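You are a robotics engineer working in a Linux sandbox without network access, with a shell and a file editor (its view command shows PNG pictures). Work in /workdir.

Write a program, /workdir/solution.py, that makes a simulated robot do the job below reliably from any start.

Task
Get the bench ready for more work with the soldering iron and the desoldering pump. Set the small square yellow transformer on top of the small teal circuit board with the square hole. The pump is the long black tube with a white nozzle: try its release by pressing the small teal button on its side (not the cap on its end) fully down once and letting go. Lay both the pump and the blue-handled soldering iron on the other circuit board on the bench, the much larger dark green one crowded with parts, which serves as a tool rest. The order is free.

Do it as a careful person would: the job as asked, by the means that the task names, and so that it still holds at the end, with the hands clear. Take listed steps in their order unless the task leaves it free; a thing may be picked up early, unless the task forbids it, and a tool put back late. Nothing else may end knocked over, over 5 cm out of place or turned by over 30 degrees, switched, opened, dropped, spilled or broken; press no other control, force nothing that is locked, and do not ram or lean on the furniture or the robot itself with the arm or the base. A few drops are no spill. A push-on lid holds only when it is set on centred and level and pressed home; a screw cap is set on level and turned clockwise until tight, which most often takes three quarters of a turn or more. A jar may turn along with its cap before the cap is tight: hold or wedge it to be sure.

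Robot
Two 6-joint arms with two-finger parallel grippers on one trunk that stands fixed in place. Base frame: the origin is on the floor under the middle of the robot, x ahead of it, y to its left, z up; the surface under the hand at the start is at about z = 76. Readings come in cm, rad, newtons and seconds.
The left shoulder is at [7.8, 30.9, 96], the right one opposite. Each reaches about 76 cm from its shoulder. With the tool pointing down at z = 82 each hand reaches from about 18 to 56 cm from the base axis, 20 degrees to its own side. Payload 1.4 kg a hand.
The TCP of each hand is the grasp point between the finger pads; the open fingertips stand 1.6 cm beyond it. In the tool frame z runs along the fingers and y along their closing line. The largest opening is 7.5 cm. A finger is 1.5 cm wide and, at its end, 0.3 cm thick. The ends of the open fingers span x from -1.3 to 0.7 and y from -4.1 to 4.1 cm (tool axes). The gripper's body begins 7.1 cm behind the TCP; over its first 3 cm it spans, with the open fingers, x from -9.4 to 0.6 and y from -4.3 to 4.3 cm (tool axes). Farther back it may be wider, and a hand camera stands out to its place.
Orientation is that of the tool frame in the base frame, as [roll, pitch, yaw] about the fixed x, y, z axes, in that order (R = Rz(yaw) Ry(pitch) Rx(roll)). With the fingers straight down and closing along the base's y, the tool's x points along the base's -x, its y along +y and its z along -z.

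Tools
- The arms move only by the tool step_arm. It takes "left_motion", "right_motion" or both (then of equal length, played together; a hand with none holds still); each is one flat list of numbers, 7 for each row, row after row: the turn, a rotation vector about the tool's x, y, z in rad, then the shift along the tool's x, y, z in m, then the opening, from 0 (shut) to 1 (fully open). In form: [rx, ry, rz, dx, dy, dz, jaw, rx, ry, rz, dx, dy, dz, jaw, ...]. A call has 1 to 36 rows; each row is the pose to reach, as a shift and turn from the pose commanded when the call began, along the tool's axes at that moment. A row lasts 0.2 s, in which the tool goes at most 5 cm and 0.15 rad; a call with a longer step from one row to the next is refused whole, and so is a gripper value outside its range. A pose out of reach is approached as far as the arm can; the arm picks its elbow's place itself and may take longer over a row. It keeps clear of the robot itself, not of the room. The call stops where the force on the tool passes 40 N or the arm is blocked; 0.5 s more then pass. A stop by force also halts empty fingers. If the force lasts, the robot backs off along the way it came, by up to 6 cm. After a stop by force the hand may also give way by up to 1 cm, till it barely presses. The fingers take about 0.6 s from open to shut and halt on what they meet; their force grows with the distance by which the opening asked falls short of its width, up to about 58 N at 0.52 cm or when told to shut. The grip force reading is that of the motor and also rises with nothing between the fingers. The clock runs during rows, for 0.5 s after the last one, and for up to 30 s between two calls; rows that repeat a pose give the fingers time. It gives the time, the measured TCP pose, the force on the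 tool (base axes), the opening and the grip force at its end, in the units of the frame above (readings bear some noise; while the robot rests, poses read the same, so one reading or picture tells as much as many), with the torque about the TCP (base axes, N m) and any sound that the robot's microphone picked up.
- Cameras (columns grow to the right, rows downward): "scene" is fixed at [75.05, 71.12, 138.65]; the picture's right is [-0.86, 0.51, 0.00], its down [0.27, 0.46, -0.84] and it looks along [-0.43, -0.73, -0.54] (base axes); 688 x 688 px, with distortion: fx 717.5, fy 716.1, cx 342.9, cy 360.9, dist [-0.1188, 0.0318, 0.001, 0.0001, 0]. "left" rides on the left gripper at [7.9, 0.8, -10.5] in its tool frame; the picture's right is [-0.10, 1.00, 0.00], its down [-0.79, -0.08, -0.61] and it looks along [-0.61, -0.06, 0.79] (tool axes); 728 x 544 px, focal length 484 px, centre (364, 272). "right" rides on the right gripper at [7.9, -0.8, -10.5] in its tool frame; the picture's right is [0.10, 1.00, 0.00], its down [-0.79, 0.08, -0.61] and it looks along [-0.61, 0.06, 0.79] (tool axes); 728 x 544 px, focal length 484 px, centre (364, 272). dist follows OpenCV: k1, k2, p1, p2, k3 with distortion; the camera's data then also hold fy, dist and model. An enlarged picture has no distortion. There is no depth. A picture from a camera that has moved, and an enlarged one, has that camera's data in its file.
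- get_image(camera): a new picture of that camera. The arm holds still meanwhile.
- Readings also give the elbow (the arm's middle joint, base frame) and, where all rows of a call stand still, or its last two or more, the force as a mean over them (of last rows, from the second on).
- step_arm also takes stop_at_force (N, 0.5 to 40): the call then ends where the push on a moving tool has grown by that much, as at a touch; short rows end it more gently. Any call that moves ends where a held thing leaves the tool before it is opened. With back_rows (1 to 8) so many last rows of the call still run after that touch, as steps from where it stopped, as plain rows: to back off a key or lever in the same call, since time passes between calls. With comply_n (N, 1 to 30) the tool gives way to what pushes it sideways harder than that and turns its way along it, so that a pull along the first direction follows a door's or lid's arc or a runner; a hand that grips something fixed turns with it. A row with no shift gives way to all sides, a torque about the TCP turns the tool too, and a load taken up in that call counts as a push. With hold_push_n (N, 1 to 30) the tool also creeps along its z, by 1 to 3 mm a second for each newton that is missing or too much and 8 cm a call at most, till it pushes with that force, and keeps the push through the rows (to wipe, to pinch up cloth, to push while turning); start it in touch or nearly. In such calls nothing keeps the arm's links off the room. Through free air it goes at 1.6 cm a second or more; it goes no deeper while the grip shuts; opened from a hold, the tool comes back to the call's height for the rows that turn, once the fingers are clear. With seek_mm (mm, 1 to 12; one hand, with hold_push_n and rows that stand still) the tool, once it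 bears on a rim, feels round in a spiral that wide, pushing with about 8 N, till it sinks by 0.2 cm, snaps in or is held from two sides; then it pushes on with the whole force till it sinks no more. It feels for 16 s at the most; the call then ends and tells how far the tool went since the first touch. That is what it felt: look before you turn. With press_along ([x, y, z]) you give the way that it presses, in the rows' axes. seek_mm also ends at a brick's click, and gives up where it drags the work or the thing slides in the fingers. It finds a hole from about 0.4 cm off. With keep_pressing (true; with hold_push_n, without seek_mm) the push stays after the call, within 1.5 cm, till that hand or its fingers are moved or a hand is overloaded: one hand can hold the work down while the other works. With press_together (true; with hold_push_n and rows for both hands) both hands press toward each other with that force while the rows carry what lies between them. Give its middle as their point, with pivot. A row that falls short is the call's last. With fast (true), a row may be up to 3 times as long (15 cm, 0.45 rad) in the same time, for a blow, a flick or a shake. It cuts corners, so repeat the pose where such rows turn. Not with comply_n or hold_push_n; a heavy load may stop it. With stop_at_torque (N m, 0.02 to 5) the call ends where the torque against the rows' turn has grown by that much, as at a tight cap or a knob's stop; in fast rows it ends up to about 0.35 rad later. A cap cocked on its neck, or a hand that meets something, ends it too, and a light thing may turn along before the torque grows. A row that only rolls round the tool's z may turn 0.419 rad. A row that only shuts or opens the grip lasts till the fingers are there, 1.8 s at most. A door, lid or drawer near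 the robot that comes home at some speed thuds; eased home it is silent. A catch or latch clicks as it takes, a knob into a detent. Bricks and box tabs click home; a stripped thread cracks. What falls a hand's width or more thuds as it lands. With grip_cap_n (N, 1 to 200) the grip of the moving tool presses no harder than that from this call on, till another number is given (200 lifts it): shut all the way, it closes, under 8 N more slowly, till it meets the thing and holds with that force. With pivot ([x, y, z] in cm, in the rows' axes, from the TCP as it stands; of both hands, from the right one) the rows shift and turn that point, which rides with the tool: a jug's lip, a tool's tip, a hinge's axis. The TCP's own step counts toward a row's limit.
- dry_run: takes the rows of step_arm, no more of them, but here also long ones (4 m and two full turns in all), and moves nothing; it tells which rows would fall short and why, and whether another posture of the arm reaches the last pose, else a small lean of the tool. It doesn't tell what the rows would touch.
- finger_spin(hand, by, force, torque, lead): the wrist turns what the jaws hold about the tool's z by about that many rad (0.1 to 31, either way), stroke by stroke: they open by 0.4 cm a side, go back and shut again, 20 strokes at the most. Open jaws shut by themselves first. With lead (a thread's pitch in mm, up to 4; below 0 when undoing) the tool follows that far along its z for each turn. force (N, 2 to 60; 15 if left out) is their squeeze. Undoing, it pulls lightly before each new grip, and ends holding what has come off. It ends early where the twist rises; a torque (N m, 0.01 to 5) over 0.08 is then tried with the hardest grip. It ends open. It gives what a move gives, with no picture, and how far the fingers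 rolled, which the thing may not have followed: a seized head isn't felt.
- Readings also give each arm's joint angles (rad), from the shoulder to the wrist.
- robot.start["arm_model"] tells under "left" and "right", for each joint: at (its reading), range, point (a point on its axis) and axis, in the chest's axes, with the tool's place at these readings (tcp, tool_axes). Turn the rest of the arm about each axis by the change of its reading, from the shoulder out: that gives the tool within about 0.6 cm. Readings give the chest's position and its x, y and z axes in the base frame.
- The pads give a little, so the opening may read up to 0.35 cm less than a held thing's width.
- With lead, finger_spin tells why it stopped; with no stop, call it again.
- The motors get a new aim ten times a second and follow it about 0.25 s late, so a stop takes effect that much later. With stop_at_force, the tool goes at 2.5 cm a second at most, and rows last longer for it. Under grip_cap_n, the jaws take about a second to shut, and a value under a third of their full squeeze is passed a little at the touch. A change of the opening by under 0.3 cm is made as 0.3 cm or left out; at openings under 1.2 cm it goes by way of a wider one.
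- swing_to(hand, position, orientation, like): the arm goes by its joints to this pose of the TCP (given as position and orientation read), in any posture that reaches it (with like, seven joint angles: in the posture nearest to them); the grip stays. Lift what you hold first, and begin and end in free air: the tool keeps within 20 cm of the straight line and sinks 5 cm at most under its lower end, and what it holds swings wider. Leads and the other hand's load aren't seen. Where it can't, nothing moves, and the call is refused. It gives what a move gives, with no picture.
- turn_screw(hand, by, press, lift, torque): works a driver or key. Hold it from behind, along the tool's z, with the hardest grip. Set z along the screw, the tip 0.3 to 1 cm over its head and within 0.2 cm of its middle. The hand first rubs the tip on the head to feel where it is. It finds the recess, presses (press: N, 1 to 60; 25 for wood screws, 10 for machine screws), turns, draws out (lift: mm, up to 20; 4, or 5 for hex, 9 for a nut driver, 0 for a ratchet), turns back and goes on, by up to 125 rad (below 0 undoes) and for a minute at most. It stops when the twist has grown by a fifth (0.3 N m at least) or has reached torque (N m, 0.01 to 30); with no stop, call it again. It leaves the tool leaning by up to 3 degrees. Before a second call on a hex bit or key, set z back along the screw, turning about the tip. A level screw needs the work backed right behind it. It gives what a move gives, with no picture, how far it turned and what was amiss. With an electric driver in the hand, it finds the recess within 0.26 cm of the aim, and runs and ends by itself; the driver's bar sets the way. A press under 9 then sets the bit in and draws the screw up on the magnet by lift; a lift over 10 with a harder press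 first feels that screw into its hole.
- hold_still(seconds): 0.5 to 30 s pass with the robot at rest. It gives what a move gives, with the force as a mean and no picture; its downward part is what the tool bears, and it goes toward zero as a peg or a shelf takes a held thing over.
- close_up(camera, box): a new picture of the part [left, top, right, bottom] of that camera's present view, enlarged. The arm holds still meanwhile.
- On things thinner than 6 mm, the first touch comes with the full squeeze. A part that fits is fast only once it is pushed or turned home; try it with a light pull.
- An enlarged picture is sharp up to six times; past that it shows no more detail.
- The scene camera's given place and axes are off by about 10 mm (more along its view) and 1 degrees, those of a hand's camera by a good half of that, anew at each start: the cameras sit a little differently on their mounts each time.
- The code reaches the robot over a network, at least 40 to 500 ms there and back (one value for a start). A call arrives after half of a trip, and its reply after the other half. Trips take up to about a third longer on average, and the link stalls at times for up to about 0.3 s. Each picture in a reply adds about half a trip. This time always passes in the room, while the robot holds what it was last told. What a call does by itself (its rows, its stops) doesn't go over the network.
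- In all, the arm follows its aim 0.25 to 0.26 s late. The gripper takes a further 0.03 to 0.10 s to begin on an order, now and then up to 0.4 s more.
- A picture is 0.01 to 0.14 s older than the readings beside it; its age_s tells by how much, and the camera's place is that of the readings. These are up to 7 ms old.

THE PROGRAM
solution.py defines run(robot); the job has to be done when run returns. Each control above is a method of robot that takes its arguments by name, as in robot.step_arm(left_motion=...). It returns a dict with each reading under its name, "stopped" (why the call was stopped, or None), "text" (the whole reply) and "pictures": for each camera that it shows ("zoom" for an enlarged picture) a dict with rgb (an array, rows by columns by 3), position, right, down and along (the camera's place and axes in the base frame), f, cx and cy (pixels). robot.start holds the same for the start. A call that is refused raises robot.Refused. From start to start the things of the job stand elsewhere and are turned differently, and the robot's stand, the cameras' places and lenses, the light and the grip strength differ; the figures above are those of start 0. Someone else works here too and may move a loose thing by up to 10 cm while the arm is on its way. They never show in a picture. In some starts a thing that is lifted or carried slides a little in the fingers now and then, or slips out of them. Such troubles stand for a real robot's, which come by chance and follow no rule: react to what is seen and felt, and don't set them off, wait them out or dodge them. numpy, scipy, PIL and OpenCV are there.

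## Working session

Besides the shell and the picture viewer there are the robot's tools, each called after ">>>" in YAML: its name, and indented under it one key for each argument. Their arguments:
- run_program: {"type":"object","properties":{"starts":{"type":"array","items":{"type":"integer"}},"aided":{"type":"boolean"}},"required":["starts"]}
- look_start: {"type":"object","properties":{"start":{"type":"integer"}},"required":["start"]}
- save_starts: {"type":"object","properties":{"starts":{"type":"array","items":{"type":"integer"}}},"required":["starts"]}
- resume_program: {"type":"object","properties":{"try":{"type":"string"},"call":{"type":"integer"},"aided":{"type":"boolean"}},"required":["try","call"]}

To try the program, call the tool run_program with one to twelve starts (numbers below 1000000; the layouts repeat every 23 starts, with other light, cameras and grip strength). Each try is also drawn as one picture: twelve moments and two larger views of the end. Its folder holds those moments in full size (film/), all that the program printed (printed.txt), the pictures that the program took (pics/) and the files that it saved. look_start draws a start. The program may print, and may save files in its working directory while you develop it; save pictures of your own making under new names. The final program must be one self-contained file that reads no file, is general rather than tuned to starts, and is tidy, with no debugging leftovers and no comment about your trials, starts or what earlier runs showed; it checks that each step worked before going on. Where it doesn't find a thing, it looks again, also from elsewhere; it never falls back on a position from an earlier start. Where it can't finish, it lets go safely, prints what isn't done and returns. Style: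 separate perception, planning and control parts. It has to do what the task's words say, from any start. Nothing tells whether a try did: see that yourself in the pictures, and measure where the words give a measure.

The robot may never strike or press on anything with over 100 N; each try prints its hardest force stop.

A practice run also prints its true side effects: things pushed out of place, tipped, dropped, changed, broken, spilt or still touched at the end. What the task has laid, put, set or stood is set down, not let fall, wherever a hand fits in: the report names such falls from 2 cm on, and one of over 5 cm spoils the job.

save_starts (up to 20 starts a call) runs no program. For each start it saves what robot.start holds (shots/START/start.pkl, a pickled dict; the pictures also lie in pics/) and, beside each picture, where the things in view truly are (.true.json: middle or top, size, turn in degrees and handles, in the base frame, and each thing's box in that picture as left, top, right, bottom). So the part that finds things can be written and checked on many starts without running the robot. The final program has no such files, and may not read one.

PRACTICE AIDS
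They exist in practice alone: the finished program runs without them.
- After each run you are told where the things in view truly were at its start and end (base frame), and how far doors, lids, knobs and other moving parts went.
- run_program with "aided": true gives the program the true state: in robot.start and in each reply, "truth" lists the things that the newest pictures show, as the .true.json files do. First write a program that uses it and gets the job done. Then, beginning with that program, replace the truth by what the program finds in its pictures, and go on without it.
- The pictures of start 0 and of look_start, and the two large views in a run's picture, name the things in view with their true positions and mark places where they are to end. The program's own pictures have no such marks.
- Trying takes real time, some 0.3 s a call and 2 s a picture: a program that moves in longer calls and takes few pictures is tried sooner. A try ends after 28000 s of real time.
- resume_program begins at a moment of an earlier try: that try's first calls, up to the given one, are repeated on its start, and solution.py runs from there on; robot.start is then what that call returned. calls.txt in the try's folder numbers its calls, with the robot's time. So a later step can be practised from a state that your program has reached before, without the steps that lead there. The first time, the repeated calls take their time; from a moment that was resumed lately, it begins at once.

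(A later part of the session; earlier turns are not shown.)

```bash
cd /workdir; wc -l src/*.py; cat src/10_head.py src/20_camera.py
```

```text
  255 src/10_head.py
  223 src/20_camera.py
  490 src/30_find.py
  258 src/40_plan.py
  128 src/50_control.py
  258 src/60_task.py
 1612 total
"""Tidies a soldering bench with two arms.

The hand cameras first calibrate the arms against the bench top. Then the iron is laid on the
green board, the pump's release is squeezed by one hand while the other holds the tube, the pump
is laid beside the iron, and the transformer is set on the teal board. Every step is looked at
again before the next one. Lengths are in cm, angles in rad, poses are 4 x 4 matrices.
"""
import heapq
import itertools
from contextlib import suppress
from dataclasses import dataclass, replace
from functools import cache, cached_property, partial

import cv2
import numpy as np
from scipy.ndimage import map_coordinates
from scipy.optimize import least_squares
from scipy.spatial.transform import Rotation

HANDS = ("left", "right")
SIDE = {"left": 1, "right": -1}
OTHER = {"left": "right", "right": "left"}
DEG = np.pi / 180
UP = np.array([0.0, 0.0, 1.0])
FINGERS_DOWN = np.diag([-1.0, 1.0, -1.0])
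BENCH_Z = 76.0
FULL_OPENING = 7.5
FINGER_REACH = 1.6


class StepFailed(Exception):
    """A step did not work as planned; it may be tried again."""


# ----------------------------------------------------------------------------------------------
# Geometry and kinematics
# ----------------------------------------------------------------------------------------------

def turn(rotvec):
    return cv2.Rodrigues(np.asarray(rotvec, float))[0]


def turn_vector(rotation):
    return Rotation.from_matrix(rotation).as_rotvec()


def pose_of(position=(0, 0, 0), rotation=np.eye(3)):
    pose = np.eye(4)
    pose[:3, :3], pose[:3, 3] = rotation, position
    return pose


def inverse(pose):
    return pose_of(-pose[:3, :3].T @ pose[:3, 3], pose[:3, :3].T)


def moved(pose, shift):
    """The pose shifted along the base's axes."""
    return pose_of(pose[:3, 3] + shift, pose[:3, :3])


def transform(pose, points):
    return np.asarray(points, float) @ pose[:3, :3].T + pose[:3, 3]


def transform_all(poses, points):
    return points @ poses[:, :3, :3].transpose(0, 2, 1) + poses[:, None, :3, 3]


def separation(a, b):
    """Distance and angle between two poses."""
    return norm(a[:3, 3] - b[:3, 3]), norm(turn_vector(a[:3, :3].T @ b[:3, :3]))


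def norm(vectors):
    return np.linalg.norm(vectors, axis=-1)


def unit(vectors):
    return vectors / (norm(vectors)[..., None] + 1e-12)


def heading(yaw):
    return np.array([np.cos(yaw), np.sin(yaw), 0.0])


def yaw_of(vector):
    return np.arctan2(vector[1], vector[0])


def roll_of(pose):
    return np.arctan2(pose[2, 1], pose[2, 2])


def wrap(angle, period=2 * np.pi):
    return (angle + period / 2) % period - period / 2


def level_pose(position, yaw):
    return pose_of(position, turn([0, 0, yaw]))


def levelled(pose):
    return level_pose(pose[:3, 3], yaw_of(pose[:3, 0]))


def with_roll(pose, roll):
    """The pose turned about its x axis till it has this roll."""
    return levelled(pose) @ pose_of(rotation=turn([0, -np.arcsin(pose[2, 0]), 0]) @ turn([roll, 0, 0]))


def backed(tool, distance):
    """The tool's pose drawn back along its fingers."""
    return moved(tool, -distance * tool[:3, 2])


def tool_pose(position, yaw=0.0, pitch=0.0, roll=0.0):
    """Fingers down and camera facing `yaw`; they lean ahead by `pitch` and left by `roll`."""
    rotation = turn([0, 0, yaw]) @ turn([roll, 0, 0]) @ turn([0, -pitch, 0])
    return pose_of(position, rotation @ FINGERS_DOWN)


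def tool_angles(pose):
    """The yaw, pitch and roll that `tool_pose` would take for this pose."""
    return np.array([np.arctan2(-pose[0, 1], pose[1, 1]), np.arctan2(-pose[2, 0], -pose[2, 2]),
                     np.arcsin(np.clip(pose[2, 1], -1, 1))])


class ArmModel:
    """One arm's kinematics, with the errors of its readings and of its camera's mount."""

    JOINTS = [0, 1, 3, 4, 5, 6]
    LINK_WEIGHTS = np.array([0.0, 10.0, 9.0, 5.0, 0.0, 10.0])
    LIMIT_MARGIN = 0.03
    ELBOW_RANGE = (0.5, 2.8)
    STRETCH_RESERVE = 0.2
    LONGEST = 60.0

    def __init__(self, start, hand):
        model = start["arm_model"][hand]
        chest = pose_of(start["chest position"], np.array(start["chest axes"]).T)
        self.home = np.array(model["at"])[self.JOINTS]
        self.points = transform(chest, model["point"])[self.JOINTS]
        self.axes = unit(np.array(model["axis"])[self.JOINTS] @ chest[:3, :3].T)
        self.tool = chest @ pose_of(model["tcp"], np.array(model["tool_axes"]).T)
        self.tool[:3, :3] = turn(turn_vector(self.tool[:3, :3]))
        self.wrist = transform(inverse(self.tool), self.points[5]) - [0, 0, 3.5]
        limits = np.array(model["range"])[self.JOINTS] + [self.LIMIT_MARGIN, -self.LIMIT_MARGIN]
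        limits[2] = self.ELBOW_RANGE
        self.low, self.high = limits.T
        self.offsets = np.zeros(6)
        self.softness = np.zeros(6)
        self.base_shift = np.zeros(3)
        self.mount_error = np.eye(4)

    def chain(self, angles):
        """The tool's pose, and a point on each joint's axis and its direction."""
        rotation, shift, points, axes = np.eye(3), np.zeros(3), [], []
        for point, axis, change in zip(self.points, self.axes, angles - self.home):
            points.append(rotation @ point + shift)
            axes.append(rotation @ axis)
            rotation = rotation @ turn(axis * change)
            shift = points[-1] - rotation @ point
        return pose_of(shift, rotation) @ self.tool, np.array(points), np.array(axes)

    def gravity_torques(self, angles):
        tool, points, axes = self.chain(angles)
        middles = (points + np.vstack([points[1:], points[5] + 6 * tool[:3, 2]])) / 2
        levers = [self.LINK_WEIGHTS[j:] @ (middles[j:] - points[j]) / 100 for j in range(6)]
        return np.sum(np.cross(levers, -UP) * axes, axis=1)

    def angle_errors(self, angles):
        return self.offsets + self.softness * self.gravity_torques(angles)

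    def read_pose(self, angles):
        return self.chain(angles)[0]

    def true_pose(self, angles):
        return moved(self.read_pose(angles + self.angle_errors(angles)), self.base_shift)

    def bearing(self, position):
        """The direction from the shoulder to a place."""
        return yaw_of(position - self.points[0])

    def solve(self, pose, seed=None):
        """The joint readings at which the tool truly has this pose, or None."""
        angles = self.home.copy() if seed is None else seed.copy()
        if seed is None:
            angles[0] += self.axes[0, 2] * (self.bearing(pose[:3, 3]) - self.bearing(self.points[3]))
        goal = moved(pose, -self.base_shift)
        for _ in range(2):
            errors, last = self.angle_errors(angles), np.inf
            for step in itertools.count():
                tool, points, axes = self.chain(angles + errors)
                miss = np.r_[(goal[:3, 3] - tool[:3, 3]) / 20, turn_vector(goal[:3, :3] @ tool[:3, :3].T)]
                if norm(miss) < 5e-4:
                    break
                if step > 30 or (step > 5 and norm(miss) > 0.95 * last):
                    return None
                last = norm(miss)
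                jacobian = np.vstack([np.cross(axes, tool[:3, 3] - points).T / 20, axes.T])
                change = np.linalg.solve(jacobian.T @ jacobian + 1e-3 * np.eye(6), jacobian.T @ miss)
                angles = np.clip(angles + change / max(1.0, abs(change).max() / 0.6), self.low, self.high)
        return angles

    def line(self, start, end, step, swing=0.12):
        """Poses along a straight way on which the hand never turns to face its shoulder."""
        a, b = (np.r_[pose[:3, 3], tool_angles(pose)] for pose in (start, end))
        for values in (a, b):
            values[3] = self.bearing(values[:3]) + wrap(values[3] - self.bearing(values[:3]))
        count = int(max(norm(b[:3] - a[:3]) / step, abs(b[3:] - a[3:]).sum() / swing)) + 1
        return [tool_pose(values[:3], *values[3:]) for values in np.linspace(a, b, count + 1)[1:]]

    def way(self, angles, end, step):
        """Joint readings along a way to a pose: straight if the arm can follow that, else bowed."""
        line = self.line(self.true_pose(angles), end, step)
        for bow in (0, 1, 3, 6, 9, 13, -4, -8):
            way = [angles]
            for count, pose in enumerate(line, 1):
                inwards = -bow * np.sin(np.pi * count / len(line)) * heading(self.bearing(pose[:3, 3]))
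                way.append(self.solve(moved(pose, inwards), way[-1]))
                if way[-1] is None or abs(way[-1] - way[-2]).max() > 0.6:
                    break
            else:
                return way[1:]
        for goal in (self.solve(end, angles), self.solve(end)):
            if goal is not None:
                return self.swing(angles, goal)
        raise StepFailed("a pose is out of the arm's reach")

    def swing(self, angles, goal):
        """A way on which all joints turn evenly, but for the shoulder, which keeps the tool from sinking."""
        way = np.linspace(angles, goal, int(abs(goal - angles).max() / 0.06) + 2)
        heights = np.linspace(self.read_pose(angles)[2, 3], self.read_pose(goal)[2, 3], len(way))
        for stop, height in itertools.chain(*[zip(way, heights) for _ in range(2)]):
            tool, points, axes = self.chain(stop)
            stop[1] += max(0, height - tool[2, 3]) / np.cross(axes[1], tool[:3, 3] - points[1])[2]
        return list(way[1:])

    def may_reach(self, pose):
        """A quick test that rules out poses too far away or turned too far."""
        wrist = transform(pose, self.wrist)
        sideways = np.array([self.points[0, 1] - wrist[1], wrist[0] - self.points[0, 0], 0])
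        return norm(wrist - self.points[0]) < self.LONGEST and unit(sideways) @ pose[:3, 1] > -0.45

    def reaches(self, *poses, slack=0.1):
        """Whether the arm gets to all these poses with `slack` left in each joint."""
        angles, low = None, self.low + [0, 0, min(2 * slack, self.STRETCH_RESERVE), 0, 0, 0]
        for pose in poses:
            angles = self.solve(pose, angles)
            if angles is None or min((angles - low).min(), (self.high - angles).min()) < slack:
                return False
        return True


# ----------------------------------------------------------------------------------------------
# Perception: pictures and calibration
# ----------------------------------------------------------------------------------------------

# Edges of a fully open finger in the tool frame, with the number of samples on each.
FINGER_EDGES = [
    ((0.52, 3.89, 1.60), (0.25, 3.80, 1.73), 4), ((0.25, 3.80, 1.73), (-0.80, 3.75, 1.45), 8),
    ((-0.80, 3.75, 1.45), (-4.32, 3.92, -2.56), 30), ((0.52, 3.89, 1.60), (0.53, 4.08, 1.54), 4),
    ((0.53, 4.08, 1.54), (0.55, 4.53, -1.17), 16), ((0.55, 4.53, -1.17), (0.58, 5.76, -4.20), 24),
    ((0.47, 4.08, -5.48), (-0.72, 4.12, -5.43), 10), ((0.50, 3.78, 0.59), (0.53, 4.10, -4.91), 16),
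]
FINGER_HULL = np.array([(0.6, 3.7, 1.7), (0.6, 4.1, 1.7), (-0.9, 3.7, 1.6), (0.6, 6.2, -4.8),
                        (0.6, 6.3, -7.0), (0.6, 4.0, -7.0), (-7.5, 4.0, -6.0), (-7.5, 5.0, -6.0)])
PALM_HULL = np.array(list(itertools.product((0.8, -9.4), (-7.0, 7.0), (-6.0, -9.0))))
MIRROR = np.array([1.0, -1.0, 1.0])


def disc(radius):
    size = 2 * int(round(radius)) + 1
    return cv2.getStructuringElement(cv2.MORPH_ELLIPSE, (size, size))


def sample(image, pixels, outside=0.0):
    return map_coordinates(image, [pixels[..., 1], pixels[..., 0]], order=1, cval=outside)


class View:
    """A hand camera's picture, placed in the base frame by the arm's calibration."""

    def __init__(self, picture, hand, model, angles, opening):
        self.rgb = np.ascontiguousarray(picture["rgb"])
        self.hand, self.model, self.angles, self.opening = hand, model, angles, opening
        self.focal = picture["f"]
        self.centre = np.array([picture["cx"], picture["cy"]]) - 0.5
        axes = np.array([picture["right"], picture["down"], picture["along"]]).T
        read_camera = pose_of(picture["position"], turn(turn_vector(axes)))
        self.read_mount = inverse(model.read_pose(angles)) @ read_camera
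        self.place()

    def place(self):
        self.mount = self.read_mount @ self.model.mount_error
        self.tool = self.model.true_pose(self.angles)
        self.camera = self.tool @ self.mount
        self.eye = self.camera[:3, 3]

    def project(self, points, camera=None):
        local = transform(inverse(self.camera if camera is None else camera), points)
        return local[..., :2] / np.maximum(local[..., 2:], 0.1) * self.focal + self.centre

    def shows(self, points):
        return sample(self.free, self.project(points)) > 0

    def local_rays(self, pixels):
        flat = (np.asarray(pixels, float) - self.centre) / self.focal
        return np.concatenate([flat, np.ones_like(flat[..., :1])], axis=-1)

    def on_level(self, pixels, z):
        """Where the pixels' rays meet the level z."""
        rays = self.local_rays(pixels) @ self.camera[:3, :3].T
        return self.eye + rays * (z - self.eye[2]) / np.minimum(rays[..., 2:], -1e-3)

    def from_above(self, image, corner, size, scale, z):
        """The image laid on the level z; rows run along x and columns along y from `corner`."""
        lens = np.array([[self.focal, 0, self.centre[0]], [0, self.focal, self.centre[1]], [0, 0, 1]])
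        grid = np.column_stack([[0, 1 / scale, 0], [1 / scale, 0, 0], np.r_[corner[:2], z] - self.eye])
        warp = lens @ self.camera[:3, :3].T @ grid
        rows, columns = int(size[0] * scale), int(size[1] * scale)
        flat = cv2.warpPerspective(image, warp, (columns, rows), flags=cv2.WARP_INVERSE_MAP | cv2.INTER_LINEAR)
        depth = warp[2, 0] * np.arange(columns) + warp[2, 1] * np.arange(rows)[:, None] + warp[2, 2]
        flat[depth < 2] = 0
        return flat

    @cached_property
    def free(self):
        """1 where the hand itself does not fill the picture."""
        mask = np.ones(self.rgb.shape[:2], np.uint8)
        finger = FINGER_HULL - [0, (FULL_OPENING - self.opening) / 2, 0]
        for hull in (finger, finger * MIRROR, PALM_HULL):
            cv2.fillConvexPoly(mask, cv2.convexHull(self.project(hull, self.mount).astype(np.int32)), 0)
        return cv2.erode(mask, disc(2))


def small_pose(values):
    return pose_of(values[:3], turn(values[3:] * DEG))


class FingerFit:
    """Finds the open fingers as the edges that all of a hand's pictures have in common."""

    def __init__(self, views):
        self.view = views[0]
        points = np.vstack([np.linspace(a, b, 2 * n + 1)[1::2] for a, b, n in FINGER_EDGES])
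        tangents = np.vstack([[np.subtract(b, a)] * n for a, b, n in FINGER_EDGES])
        self.points, tangents = np.vstack([points, points * MIRROR]), np.vstack([tangents, tangents * MIRROR])
        edges = np.percentile([self.edge_strength(view) for view in views], 30, axis=0).astype(np.float32)
        ridges = cv2.GaussianBlur(edges, (0, 0), 1.5) - cv2.GaussianBlur(edges, (0, 0), 6)
        wide = cv2.GaussianBlur(np.maximum(ridges, 0), (0, 0), 4)
        local = transform(inverse(self.view.read_mount), self.points[::2])
        shifts = np.array(list(itertools.product(np.arange(-2.1, 2.11, 0.15), repeat=3)))
        scores = sample(wide, self.view.project(local - shifts[:, None], np.eye(4))).mean(axis=1)
        self.error = np.r_[shifts[scores.argmax()], 0, 0, 0]
        for reach in (10, 7, 5, 4):
            mount = self.view.read_mount @ small_pose(self.error)
            pixels = self.view.project(self.points, mount)
            self.normals = unit(self.view.project(self.points + 0.01 * tangents, mount) - pixels)[:, ::-1] * [1, -1]
            steps = np.arange(-reach, reach + 0.1, 0.25)
            profile = sample(ridges, pixels[:, None] + self.normals[:, None] * steps[:, None])
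            self.found = pixels + self.normals * steps[profile.argmax(axis=1), None]
            self.seen = profile.max(axis=1) > 0.05
            self.error = least_squares(self.misses, self.error, loss="soft_l1").x

    @staticmethod
    def edge_strength(view):
        image = np.log(cv2.GaussianBlur(view.rgb.astype(np.float32), (0, 0), 1.2) + 10)
        slope = np.sqrt((cv2.Sobel(image, -1, 1, 0) ** 2 + cv2.Sobel(image, -1, 0, 1) ** 2).sum(axis=2))
        return slope / (slope + 0.3)

    def misses(self, error):
        pixels = self.view.project(self.points, self.view.read_mount @ small_pose(error))
        return np.r_[np.sum((pixels - self.found) * self.normals, axis=1) * self.seen, error / 0.45]


def flat_features(view, middle, span, z):
    """The places and descriptors of features in a square of the picture laid on the level z."""
    scale, corner = 14, middle - span / 2

    def flat(image):
        return view.from_above(image, corner, (span, span), scale, z)

    grey = cv2.createCLAHE(3, (6, 6)).apply(cv2.cvtColor(view.rgb, cv2.COLOR_RGB2GRAY))
    mask = cv2.erode(flat(view.free), disc(7))
    keys, descriptors = cv2.SIFT_create(1500, contrastThreshold=0.02).detectAndCompute(flat(grey), mask)
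    places = [[corner[0] + key.pt[1] / scale, corner[1] + key.pt[0] / scale, z] for key in keys]
    return np.reshape(places, (-1, 3)), descriptors


def pair_features(first, second, reach):
    """Pairs of places, at most `reach` apart, whose features look alike."""
    (places_a, marks_a), (places_b, marks_b) = first, second
    matches = cv2.BFMatcher().knnMatch(marks_a, marks_b, k=2) if min(len(places_a), len(places_b)) > 2 else []
    pairs = np.reshape([(places_a[best.queryIdx], places_b[best.trainIdx]) for best, rival in matches
                        if best.distance < 0.78 * rival.distance], (-1, 2, 3))
    return pairs[norm(pairs[:, 0] - pairs[:, 1]) < reach]


def near_boards(view):
    smooth = cv2.GaussianBlur(view.rgb.astype(np.float32), (0, 0), 3)
    return cv2.dilate((smooth[..., 1] > 1.15 * smooth[..., 0]).astype(np.uint8), disc(25))


def match_views(views):
    """For features seen twice: both views' numbers, both rays, and whether it lies on the bare bench."""
    features = [flat_features(view, view.eye + 20 * view.camera[:3, 2], 60, BENCH_Z) for view in views]
    boards, found = [near_boards(view) for view in views], []
    for i, j in itertools.combinations(range(len(views)), 2):
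        pairs = pair_features(features[i], features[j], 12)
        if len(pairs) < 12:
            continue
        pairs = pairs[np.flatnonzero(cv2.findHomography(pairs[:, 0, :2], pairs[:, 1, :2], cv2.RANSAC, 0.8)[1])]
        if len(pairs) < 10:
            continue
        first, second = views[i].project(pairs[:, 0]), views[j].project(pairs[:, 1])
        bare = sample(boards[i], first) == 0
        for group in (np.flatnonzero(bare), np.flatnonzero(~bare)):
            found += [(i, j, views[i].local_rays(first[k]), views[j].local_rays(second[k]), bare[k])
                      for k in group[::len(group) // 30 + 1]]
    return [np.array(column) for column in zip(*found)]


def calibrate(models, views):
    """Fits joint offsets, sag and camera mounts so that all views agree on the bench top."""
    fingers = {hand: FingerFit([view for view in views if view.hand == hand]) for hand in HANDS}
    for view in views:
        view.model.mount_error = small_pose(fingers[view.hand].error)
        view.place()
    matches = match_views(views)
    if not matches or len(matches[0]) < 100:
        raise StepFailed("the hand cameras see too little of the bench")
    first, second, rays_first, rays_second, bare = matches
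    torques = [view.model.gravity_torques(view.angles) for view in views]
    usual = np.array([0, 0, 0, 0, 0, 0, 0.04, 0.08, 0.7, 0, 0, 0])
    spread = np.array([1.5, 0.8, 0.8, 3.0, 2.0, 3.0, 0.04, 0.06, 0.3, 0.6, 0.6, 0.6])
    play = np.array([0, 0, 0, 0, 0.25 * DEG, 0])

    def adopt(values):
        for hand, own in zip(HANDS, values[:36].reshape(2, 18)):
            models[hand].offsets = own[:6] * DEG
            models[hand].softness = np.array([0, own[6], own[7], own[8], own[8], 0]) * DEG
            models[hand].base_shift = own[9:12]
            models[hand].mount_error = small_pose(own[12:])

    def camera_of(view, torque, loose):
        model = view.model
        tool = model.read_pose(view.angles + model.offsets + model.softness * torque + play * loose)
        return moved(tool, model.base_shift) @ view.read_mount @ model.mount_error

    def on_bench(cameras, rays):
        slopes = np.einsum("nij,nj->ni", cameras[:, :3, :3], rays)
        slopes = slopes[:, :2] / np.maximum(-slopes[:, 2:], 0.1)
        heights = cameras[:, 2, 3] - BENCH_Z
        return cameras[:, :2, 3] + slopes * heights[:, None], slopes, heights * (1 + norm(slopes) ** 2) ** 0.75

    def misses(values, tolerance):
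        adopt(values)
        cameras = np.array([camera_of(*given) for given in zip(views, torques, values[36:])])
        a, slope_a, range_a = on_bench(cameras[first], rays_first)
        b, slope_b, range_b = on_bench(cameras[second], rays_second)
        gap = (a - b) * (views[0].focal / np.hypot(range_a, range_b))[:, None]
        parallax = unit(slope_a - slope_b)
        pixels = np.r_[gap[:, 0] * parallax[:, 1] - gap[:, 1] * parallax[:, 0], np.sum(gap * parallax, axis=1)[bare]]
        parts = [0.7 * np.sign(pixels) * np.sqrt(np.log1p((pixels / tolerance) ** 2)), values[36:]]
        for hand, own in zip(HANDS, values[:36].reshape(2, 18)):
            parts += [(own[:12] - usual) / spread, np.arcsinh(fingers[hand].misses(own[12:]))]
        return np.concatenate(parts)

    values = np.r_[usual, fingers["left"].error, usual, fingers["right"].error, np.zeros(len(views))]
    for tolerance in (15.0, 3.0, 0.7):
        values = least_squares(misses, values, args=(tolerance,), max_nfev=10, ftol=1e-4).x
    adopt(values)
    for view in views:
        view.place()
```

```bash
cd /workdir; cat src/40_plan.py src/50_control.py
```

```text
# ----------------------------------------------------------------------------------------------
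# Planning
# ----------------------------------------------------------------------------------------------

GRIP_WIDTH = {IRON: 1.85, PUMP: 2.2, TRANSFORMER: 2.9}
# Where along each thing the fingers may take it, with costs: clear of the wheel, the hot end and the button.
GRIP_SPOTS = {IRON: {0.3: 0.0, 1.0: 0.3, -0.7: 0.3, -2.2: 0.8}, PUMP: {1.0: 0.0, 2.5: 0.3, 4.0: 0.6, 5.5: 1.0},
              TRANSFORMER: {0.0: 0.0}}
BUTTON_SPAN = 3.0
MOST_TWIST = 20 * DEG
APPROACH_GAP = 2.0
PAD_MIDDLE = -0.5
TIP_CLEARANCE = 0.2
HOVER = 3.5
CARRY_HEIGHT = 4.5
TRAVEL_HEIGHT = 6.0
TOOL_LANE = 2.7
PARKING = {IRON: (46, -8), PUMP: (45, 5), TRANSFORMER: (40, 14)}
TRANSFORMER_SPOT = np.array([1.2, -1.2, 0.0])


@cache
def hand_balls(opening):
    """Balls (x, y, z, radius) in the tool frame that cover the fingers, the hand and its camera."""
    balls = []
    for z, radius in ((1.45, 0.22), (0.5, 0.35), (-0.7, 0.45), (-2.0, 0.65), (-3.6, 0.95), (-5.5, 1.25)):
        for x in np.linspace(0.55 - 0.7 * radius, 0.88 * z - 2.1 + 0.7 * radius, 4):
            balls += [(x, side * (opening / 2 + radius), z, radius) for side in (-1, 1)]
    balls += [(x, y, -8.5, 2.2) for x in (-1.4, -4.4, -7.4) for y in (-5, -2.5, 0, 2.5, 5)]
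    balls += [(-4.4, 0, -12, 3.8), (-4.4, 0, -16.5, 5.5), (-4.4, 0, -20, 5.5), (-4.4, 0, -24, 5.0)]
    return np.array(balls + [(3.5, 0, -11, 1.0), (8.3, 0, -11, 1.8)])


def placed(tool, balls):
    return np.column_stack([transform(tool, balls[:, :3]), balls[:, 3]])


def gap_to_things(balls, places):
    gaps = [norm(np.maximum(abs(transform(inverse(levelled(pose)), balls[:, :3])) - SIZE[name] / 2, 0)) - balls[:, 3]
            for name, pose in places.items()]
    return np.min(gaps, initial=np.inf)


def gap_to_bench(balls):
    return (balls[:, 2] - balls[:, 3]).min() - BENCH_Z


def without(places, *names):
    return {name: pose for name, pose in places.items() if name not in names}


def steps(first, last, step):
    """Angles from `first` to `last` degrees."""
    return np.arange(first, last + step / 2, step) * DEG


def strain(model, tool):
    """A cost that grows as the hand turns from the way its arm points."""
    return 0.3 * (wrap(tool_angles(tool)[0] - model.bearing(tool[:3, 3])) / (90 * DEG)) ** 4


def cheapest(what, options, *surcharges):
    """The best option, led by its whole cost. Options begin with a first cost, to which the surcharges add."""
    queue = sorted((option[0], index, 0) for index, option in enumerate(options))
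    while queue and queue[0][0] < np.inf:
        cost, index, paid = heapq.heappop(queue)
        if paid == len(surcharges):
            return (cost, *options[index][1:])
        heapq.heappush(queue, (cost + surcharges[paid](*options[index][1:]), index, paid + 1))
    raise StepFailed(f"there is no way to {what}")


def only_if(condition):
    return 0.0 if condition else np.inf


def cost_of(plan, *arguments):
    try:
        return plan(*arguments)[0]
    except StepFailed:
        return np.inf


@dataclass(frozen=True)
class Grip:
    """Where a hand takes a thing: how far along it, facing its front or back, how it leans and how deep it goes."""

    along: float
    facing: float
    pitch: float
    roll: float
    depth: float = 0.0

    @cached_property
    def pose(self):
        """The tool's pose in the thing's frame."""
        return self.on(np.eye(4))

    @property
    def twist(self):
        """The hand's lean about the thing's own x axis."""
        return self.roll * np.cos(self.facing)

    def on(self, thing):
        """The tool's pose on a lying thing."""
        pad = tool_pose(transform(thing, [self.along, 0, 0]), yaw_of(thing[:3, 0]) + self.facing, self.pitch, self.roll)
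        return pad @ pose_of((-PAD_MIDDLE, 0, -self.depth))

    def deepest(self, name, opening):
        """This grip with the fingertips just over what the thing lies on."""
        tips = placed(replace(self, depth=0.0).pose, hand_balls(opening)[:8])
        rise = TIP_CLEARANCE - SIZE[name][2] / 2 - (tips[:, 2] - tips[:, 3]).min()
        return replace(self, depth=rise / np.cos(self.pitch) / np.cos(self.roll))


@dataclass
class Handling:
    """What a hand is to do with a thing.

    `spots` gives the cost of each place along it that the fingers may take, and `width` its width there. `goals`
    are the poses in which it may be laid down, with their costs; with none it stays where it is. The twists tell
    how the hand should lean about its length when it takes it and when it lets go.
    """

    name: str
    spots: dict
    width: float
    goals: list
    first_twist: float = 0.0
    last_twist: float = 0.0


def plan_rise(model, tool, height=TRAVEL_HEIGHT):
    """The pose to which a low hand is drawn up so that all of it is this high over the bench."""
    low = max(0, height - gap_to_bench(placed(tool, hand_balls(FULL_OPENING))))
    poses = (moved(backed(tool, back * low), low * (1 + back * tool[2, 2]) * UP) for back in (0.5, 1.0, 0.0))
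    return next((pose for pose in poses if model.reaches(pose, slack=0)), tool)


def plan_vantages(model, target, distance, turns):
    """Poses from which the hand's camera sees the target just above the fingers."""
    poses = []
    ahead = pose_of(np.array([-7.9, 0, 10.5]) - distance * np.array([-np.sin(29 * DEG), 0, np.cos(29 * DEG)]))
    for turned in turns:
        for lean in sorted(steps(-20, 45, 5), key=abs):
            pose = tool_pose(target, model.bearing(target) + turned, lean * np.cos(turned), -lean * np.sin(turned)) @ ahead
            pose = moved(pose, max(0, TRAVEL_HEIGHT - gap_to_bench(placed(pose, hand_balls(FULL_OPENING)))) * UP)
            if model.reaches(pose):
                poses.append(pose)
                break
    return poses


def plan_grasp(models, handling, places):
    """The cost of this handling, with the best hand and grip for it."""
    name, thing, opening = handling.name, places[handling.name], handling.width + APPROACH_GAP
    others = {other: pose for other, pose in without(places, name).items() if not lies_on(thing, other, pose, 0)}
    balls, options = hand_balls(opening), []
    for facing, pitch, roll in itertools.product((0, np.pi), steps(-20, 40, 5), steps(-25, 25, 5)):
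        shape = Grip(0.0, facing, pitch, roll).deepest(name, opening)
        for along, cost in handling.spots.items():
            grip = replace(shape, along=along)
            tool = grip.on(thing)
            gap = gap_to_things(placed(tool, balls), others)
            cost += (pitch / (30 * DEG)) ** 2 + ((grip.twist - handling.first_twist) / (10 * DEG)) ** 2
            cost += 2 * max(0, 1 - gap) + 40 * max(0, 0.3 - gap)
            options += [(cost + strain(model, tool) + 0.3 * (hand == "left"), hand, grip)
                        for hand, model in models.items() if model.may_reach(tool)]

    @cache
    def next_step(hand, grip):
        return cost_of(plan_set_down, models[hand], handling, grip) if handling.goals else 0.0

    def reach(hand, grip):
        tool = grip.on(thing)
        return only_if(models[hand].reaches(tool, backed(tool, HOVER), moved(tool, CARRY_HEIGHT * UP)))

    def outlook(hand, grip):
        plain = Grip(min(handling.spots, key=handling.spots.get), grip.facing, grip.pitch, 0.0)
        return np.clip(next_step(hand, plain) - 1.0, 0, 20)

    def proof(hand, grip):
        return max(0, next_step(hand, grip) - outlook(hand, grip) - 1.5)

    return cheapest(f"grasp the {name}", options, outlook, reach, proof)


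def body_balls(name):
    length, width = SIZE[name][:2]
    return np.linspace([(width - length) / 2, 0, 0, width / 2], [(length - width) / 2, 0, 0, width / 2], 12)


def parking_places(name, places, sights):
    """Poses, with their costs, in which the thing may wait on the bench, clear of all else and easy to take."""
    options = []
    for x, y, yaw in itertools.product(range(40, 53, 3), range(-16, 25, 3), steps(0, 330, 30)):
        pose = level_pose((x, y, BENCH_Z + SIZE[name][2] / 2), yaw)
        cost = 2 * max(0, 4 - gap_to_things(placed(pose, body_balls(name)), without(places, name)))
        cost += 0.12 * norm(pose[:2, 3] - PARKING[name]) + abs(wrap(yaw - yaw_of(places[name][:3, 0]))) / np.pi
        options.append((cost + 30 * clutter(sights, name, places[name], pose), pose))
    options = heapq.nsmallest(80, options, key=lambda option: option[0])
    return [(cost - options[0][0], pose) for cost, pose in options]


def resting_places(name, places):
    """Poses in which the thing may lie on its board, with costs that keep the iron's cord off the pump."""
    board = places[GOALS[name]]
    board = moved(board, (BENCH_Z + SURFACE[GOALS[name]] + SIZE[name][2] / 2 - board[2, 3]) * UP)
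    if name == TRANSFORMER:
        return [(0.0, board @ level_pose(TRANSFORMER_SPOT, yaw)) for yaw in steps(0, 345, 15)]
    options = []
    for yaw, lane in itertools.product(steps(0, 345, 15), TOOL_LANE * np.linspace(-1.75, 1.75, 15)):
        pose = board @ level_pose((0, 0, 0), yaw) @ pose_of((0, lane, 0))
        cost = 3 * abs(np.sin(yaw)) + 0.8 * abs(abs(lane) - TOOL_LANE)
        cost += 4 * max(0, 2.4 - gap_to_things(placed(pose, body_balls(name)), without(places, name, *SURFACE)))
        if name == IRON:
            start = yaw_of(places[IRON][:3, 0])
            cost += abs(wrap(yaw_of(pose[:3, 0]) - start)) / np.pi + 0.7 * pose[1, 0]
            cost += 0.1 * (pose[:3, 3] - board[:3, 3]) @ [-1, 1, 0]
        elif not lies_on(places.get(IRON, np.eye(4)), GREEN_BOARD, board):
            cost += 0.1 * (pose[:3, 3] - board[:3, 3]) @ [1, 1, 0]
        options.append((cost, pose))
    return options


def plan_set_down(model, handling, grip):
    """The cost of laying the held thing down in one of its goals, and the tool's pose when it lies there."""
    options = []
    shapes = [replace(grip, roll=roll).deepest(handling.name, handling.width) for roll in steps(-25, 25, 5)]
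    for (cost, pose), shape in itertools.product(handling.goals, shapes):
        tool = pose @ shape.pose
        if cost < 8 and model.may_reach(tool):
            options.append((cost + ((shape.twist - handling.last_twist) / (10 * DEG)) ** 2 + strain(model, tool), tool))
    return cheapest(f"set the {handling.name} down", options,
                    lambda tool: only_if(model.reaches(tool, moved(tool, 5 * UP))))


def laying(name, places):
    """Takes the thing to its board."""
    return Handling(name, GRIP_SPOTS[name], GRIP_WIDTH[name], resting_places(name, places))


def parking(name, places, sights, roll=0.0):
    """Takes the thing to a handy place on the bench, and rolls it by this much on the way."""
    twist = np.clip(roll / 2, -MOST_TWIST, MOST_TWIST)
    return Handling(name, GRIP_SPOTS[name], GRIP_WIDTH[name], parking_places(name, places, sights), -twist, twist)


def button_slant(pump):
    """How far the pump is rolled from where its button points straight sideways."""
    return wrap(roll_of(pump) - np.pi / 2, np.pi)


def squeezing(places):
    """Takes the lying pump with one pad on its button and the other on the tube behind it."""
    return Handling(PUMP, {BUTTON[0]: 0.0}, BUTTON_SPAN, [], button_slant(places[PUMP]) / 2)


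# ----------------------------------------------------------------------------------------------
# Control
# ----------------------------------------------------------------------------------------------

class Arm:
    """Moves one hand to true poses and tells what it feels and sees."""

    MOST_ROWS = 36
    LONGEST_ROW = np.array([4.5, 0.135])
    # Friction stops each joint this far short of its aim.
    LAG = np.array([0.22, 0.55, 0.37, 0.30, 0.38, 0.32]) * DEG
    BEARING_PUSH = 0.7

    def __init__(self, robot, readings, hand):
        self.robot, self.readings, self.hand = robot, readings, hand
        self.model = ArmModel(robot.start, hand)
        self.aim, self.opening, self.load = self.angles, FULL_OPENING, None
        self.take_aim()

    @property
    def angles(self):
        return np.array(self.readings[f"{self.hand}_joint angles"])[ArmModel.JOINTS]

    @property
    def pose(self):
        return self.model.true_pose(self.angles)

    @property
    def width(self):
        return self.readings[f"{self.hand}_width"]

    @property
    def force(self):
        return np.array(self.readings[f"{self.hand}_ft_force"])

    def look(self):
        picture = self.robot.get_image(camera=self.hand)["pictures"][self.hand]
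        return Colours(View(picture, self.hand, self.model, self.angles, self.width))

    def take_aim(self):
        """Makes the pose that the arm reads its aim, since rows count from the aim and that is never told."""
        self.aim = self.angles
        position, orientation, like = (self.readings[f"{self.hand}_{key}"]
                                       for key in ("position", "orientation", "joint angles"))
        with suppress(self.robot.Refused):
            self.readings.update(
                self.robot.swing_to(hand=self.hand, position=position, orientation=orientation, like=like))

    def send(self, aims, **options):
        """Plays aims, given as joint readings, with the present opening."""
        way = [self.aim]
        for aim in aims:
            length = separation(self.model.read_pose(way[-1]), self.model.read_pose(aim))
            way += list(np.linspace(way[-1], aim, int(max(length / self.LONGEST_ROW)) + 2)[1:])
        jaw = np.clip(self.opening / FULL_OPENING, 0, 1)
        for first in range(1, len(way), self.MOST_ROWS):
            part = way[first:first + self.MOST_ROWS]
            changes = [inverse(self.model.read_pose(self.aim)) @ self.model.read_pose(aim) for aim in part]
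            rows = np.concatenate([np.r_[turn_vector(c[:3, :3]), c[:3, 3] / 100, jaw] for c in changes])
            reply = self.robot.step_arm(**{f"{self.hand}_motion": rows.tolist()}, **options)
            self.readings.update(reply)
            self.aim = part[-1]
            if reply["stopped"] or "out of reach" in reply["text"]:
                self.take_aim()
                raise StepFailed(f"the {self.hand} arm stopped: {reply['stopped'] or 'out of reach'}")

    def move(self, *poses, step=3.0):
        """Goes through the poses, with each joint aimed ahead by its lag."""
        way = [self.angles]
        for pose in poses:
            way += self.model.way(way[-1], pose, step)
        aims = way[1:] + self.LAG * np.clip(np.diff(way, axis=0) / (0.05 * DEG), -1, 1)
        self.send([*aims, aims[-1]])

    def settle(self, pose, tolerance):
        """Works off what is left between the hand and a pose close by, unless something is in the way."""
        for leniency in (1.0, 1.2, 1.5, 2.0):
            distance, angle = separation(self.pose, pose)
            if distance < leniency * tolerance and angle < leniency * 1.5 * DEG or self.force[2] > 6:
                break
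            goal = self.model.way(self.angles, pose, 3.0)[-1]
            miss, lead = goal - self.angles, self.aim - self.angles
            lead = np.where(lead * miss > 0, lead, 0.8 * self.LAG * np.clip(miss / (0.05 * DEG), -1, 1))
            self.send([goal + lead] * 2)
        if separation(self.pose, pose)[0] > 0.7:
            raise StepFailed(f"something keeps the {self.hand} hand from its place")

    def travel(self, pose):
        """Takes the empty hand to a pose in free air, drawing it up first if it is low."""
        self.move(plan_rise(self.model, self.pose), pose)

    def lower(self, most):
        """Goes down in small steps until something bears the hand. Tells whether anything did."""
        start = self.pose
        for depth in np.arange(0.4, most + self.BEARING_PUSH, 0.4):
            self.move(moved(start, -depth * UP))
            if self.pose[2, 3] > start[2, 3] - depth + self.BEARING_PUSH:
                self.send([self.angles])
                return True
        return False

    def open(self, opening):
        if opening != self.opening:
            self.opening = opening
            self.send([self.aim] * 2)

    def shut(self, force):
        self.opening = 0.0
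        self.send([self.aim] * 6, grip_cap_n=force)

    @property
    def holds(self):
        return self.opening == 0 and self.width > 0.9

    def back_off(self, distance, step):
        """Draws the hand back along its fingers, as far as the arm can."""
        poses = (backed(self.pose, share * distance) for share in (1, 0.7, 0.4))
        self.move(next((pose for pose in poses if self.model.reaches(pose, slack=0)), self.pose), step=step)

    def let_go(self, width=0.0):
        """Opens the fingers just enough, and draws them clear before opening farther."""
        width, self.load = max(width, self.width), None
        self.open(width + 0.9)
        self.back_off(1.2, step=0.4)
        self.open(width + 2.5)
        self.back_off(HOVER, step=1.0)
```

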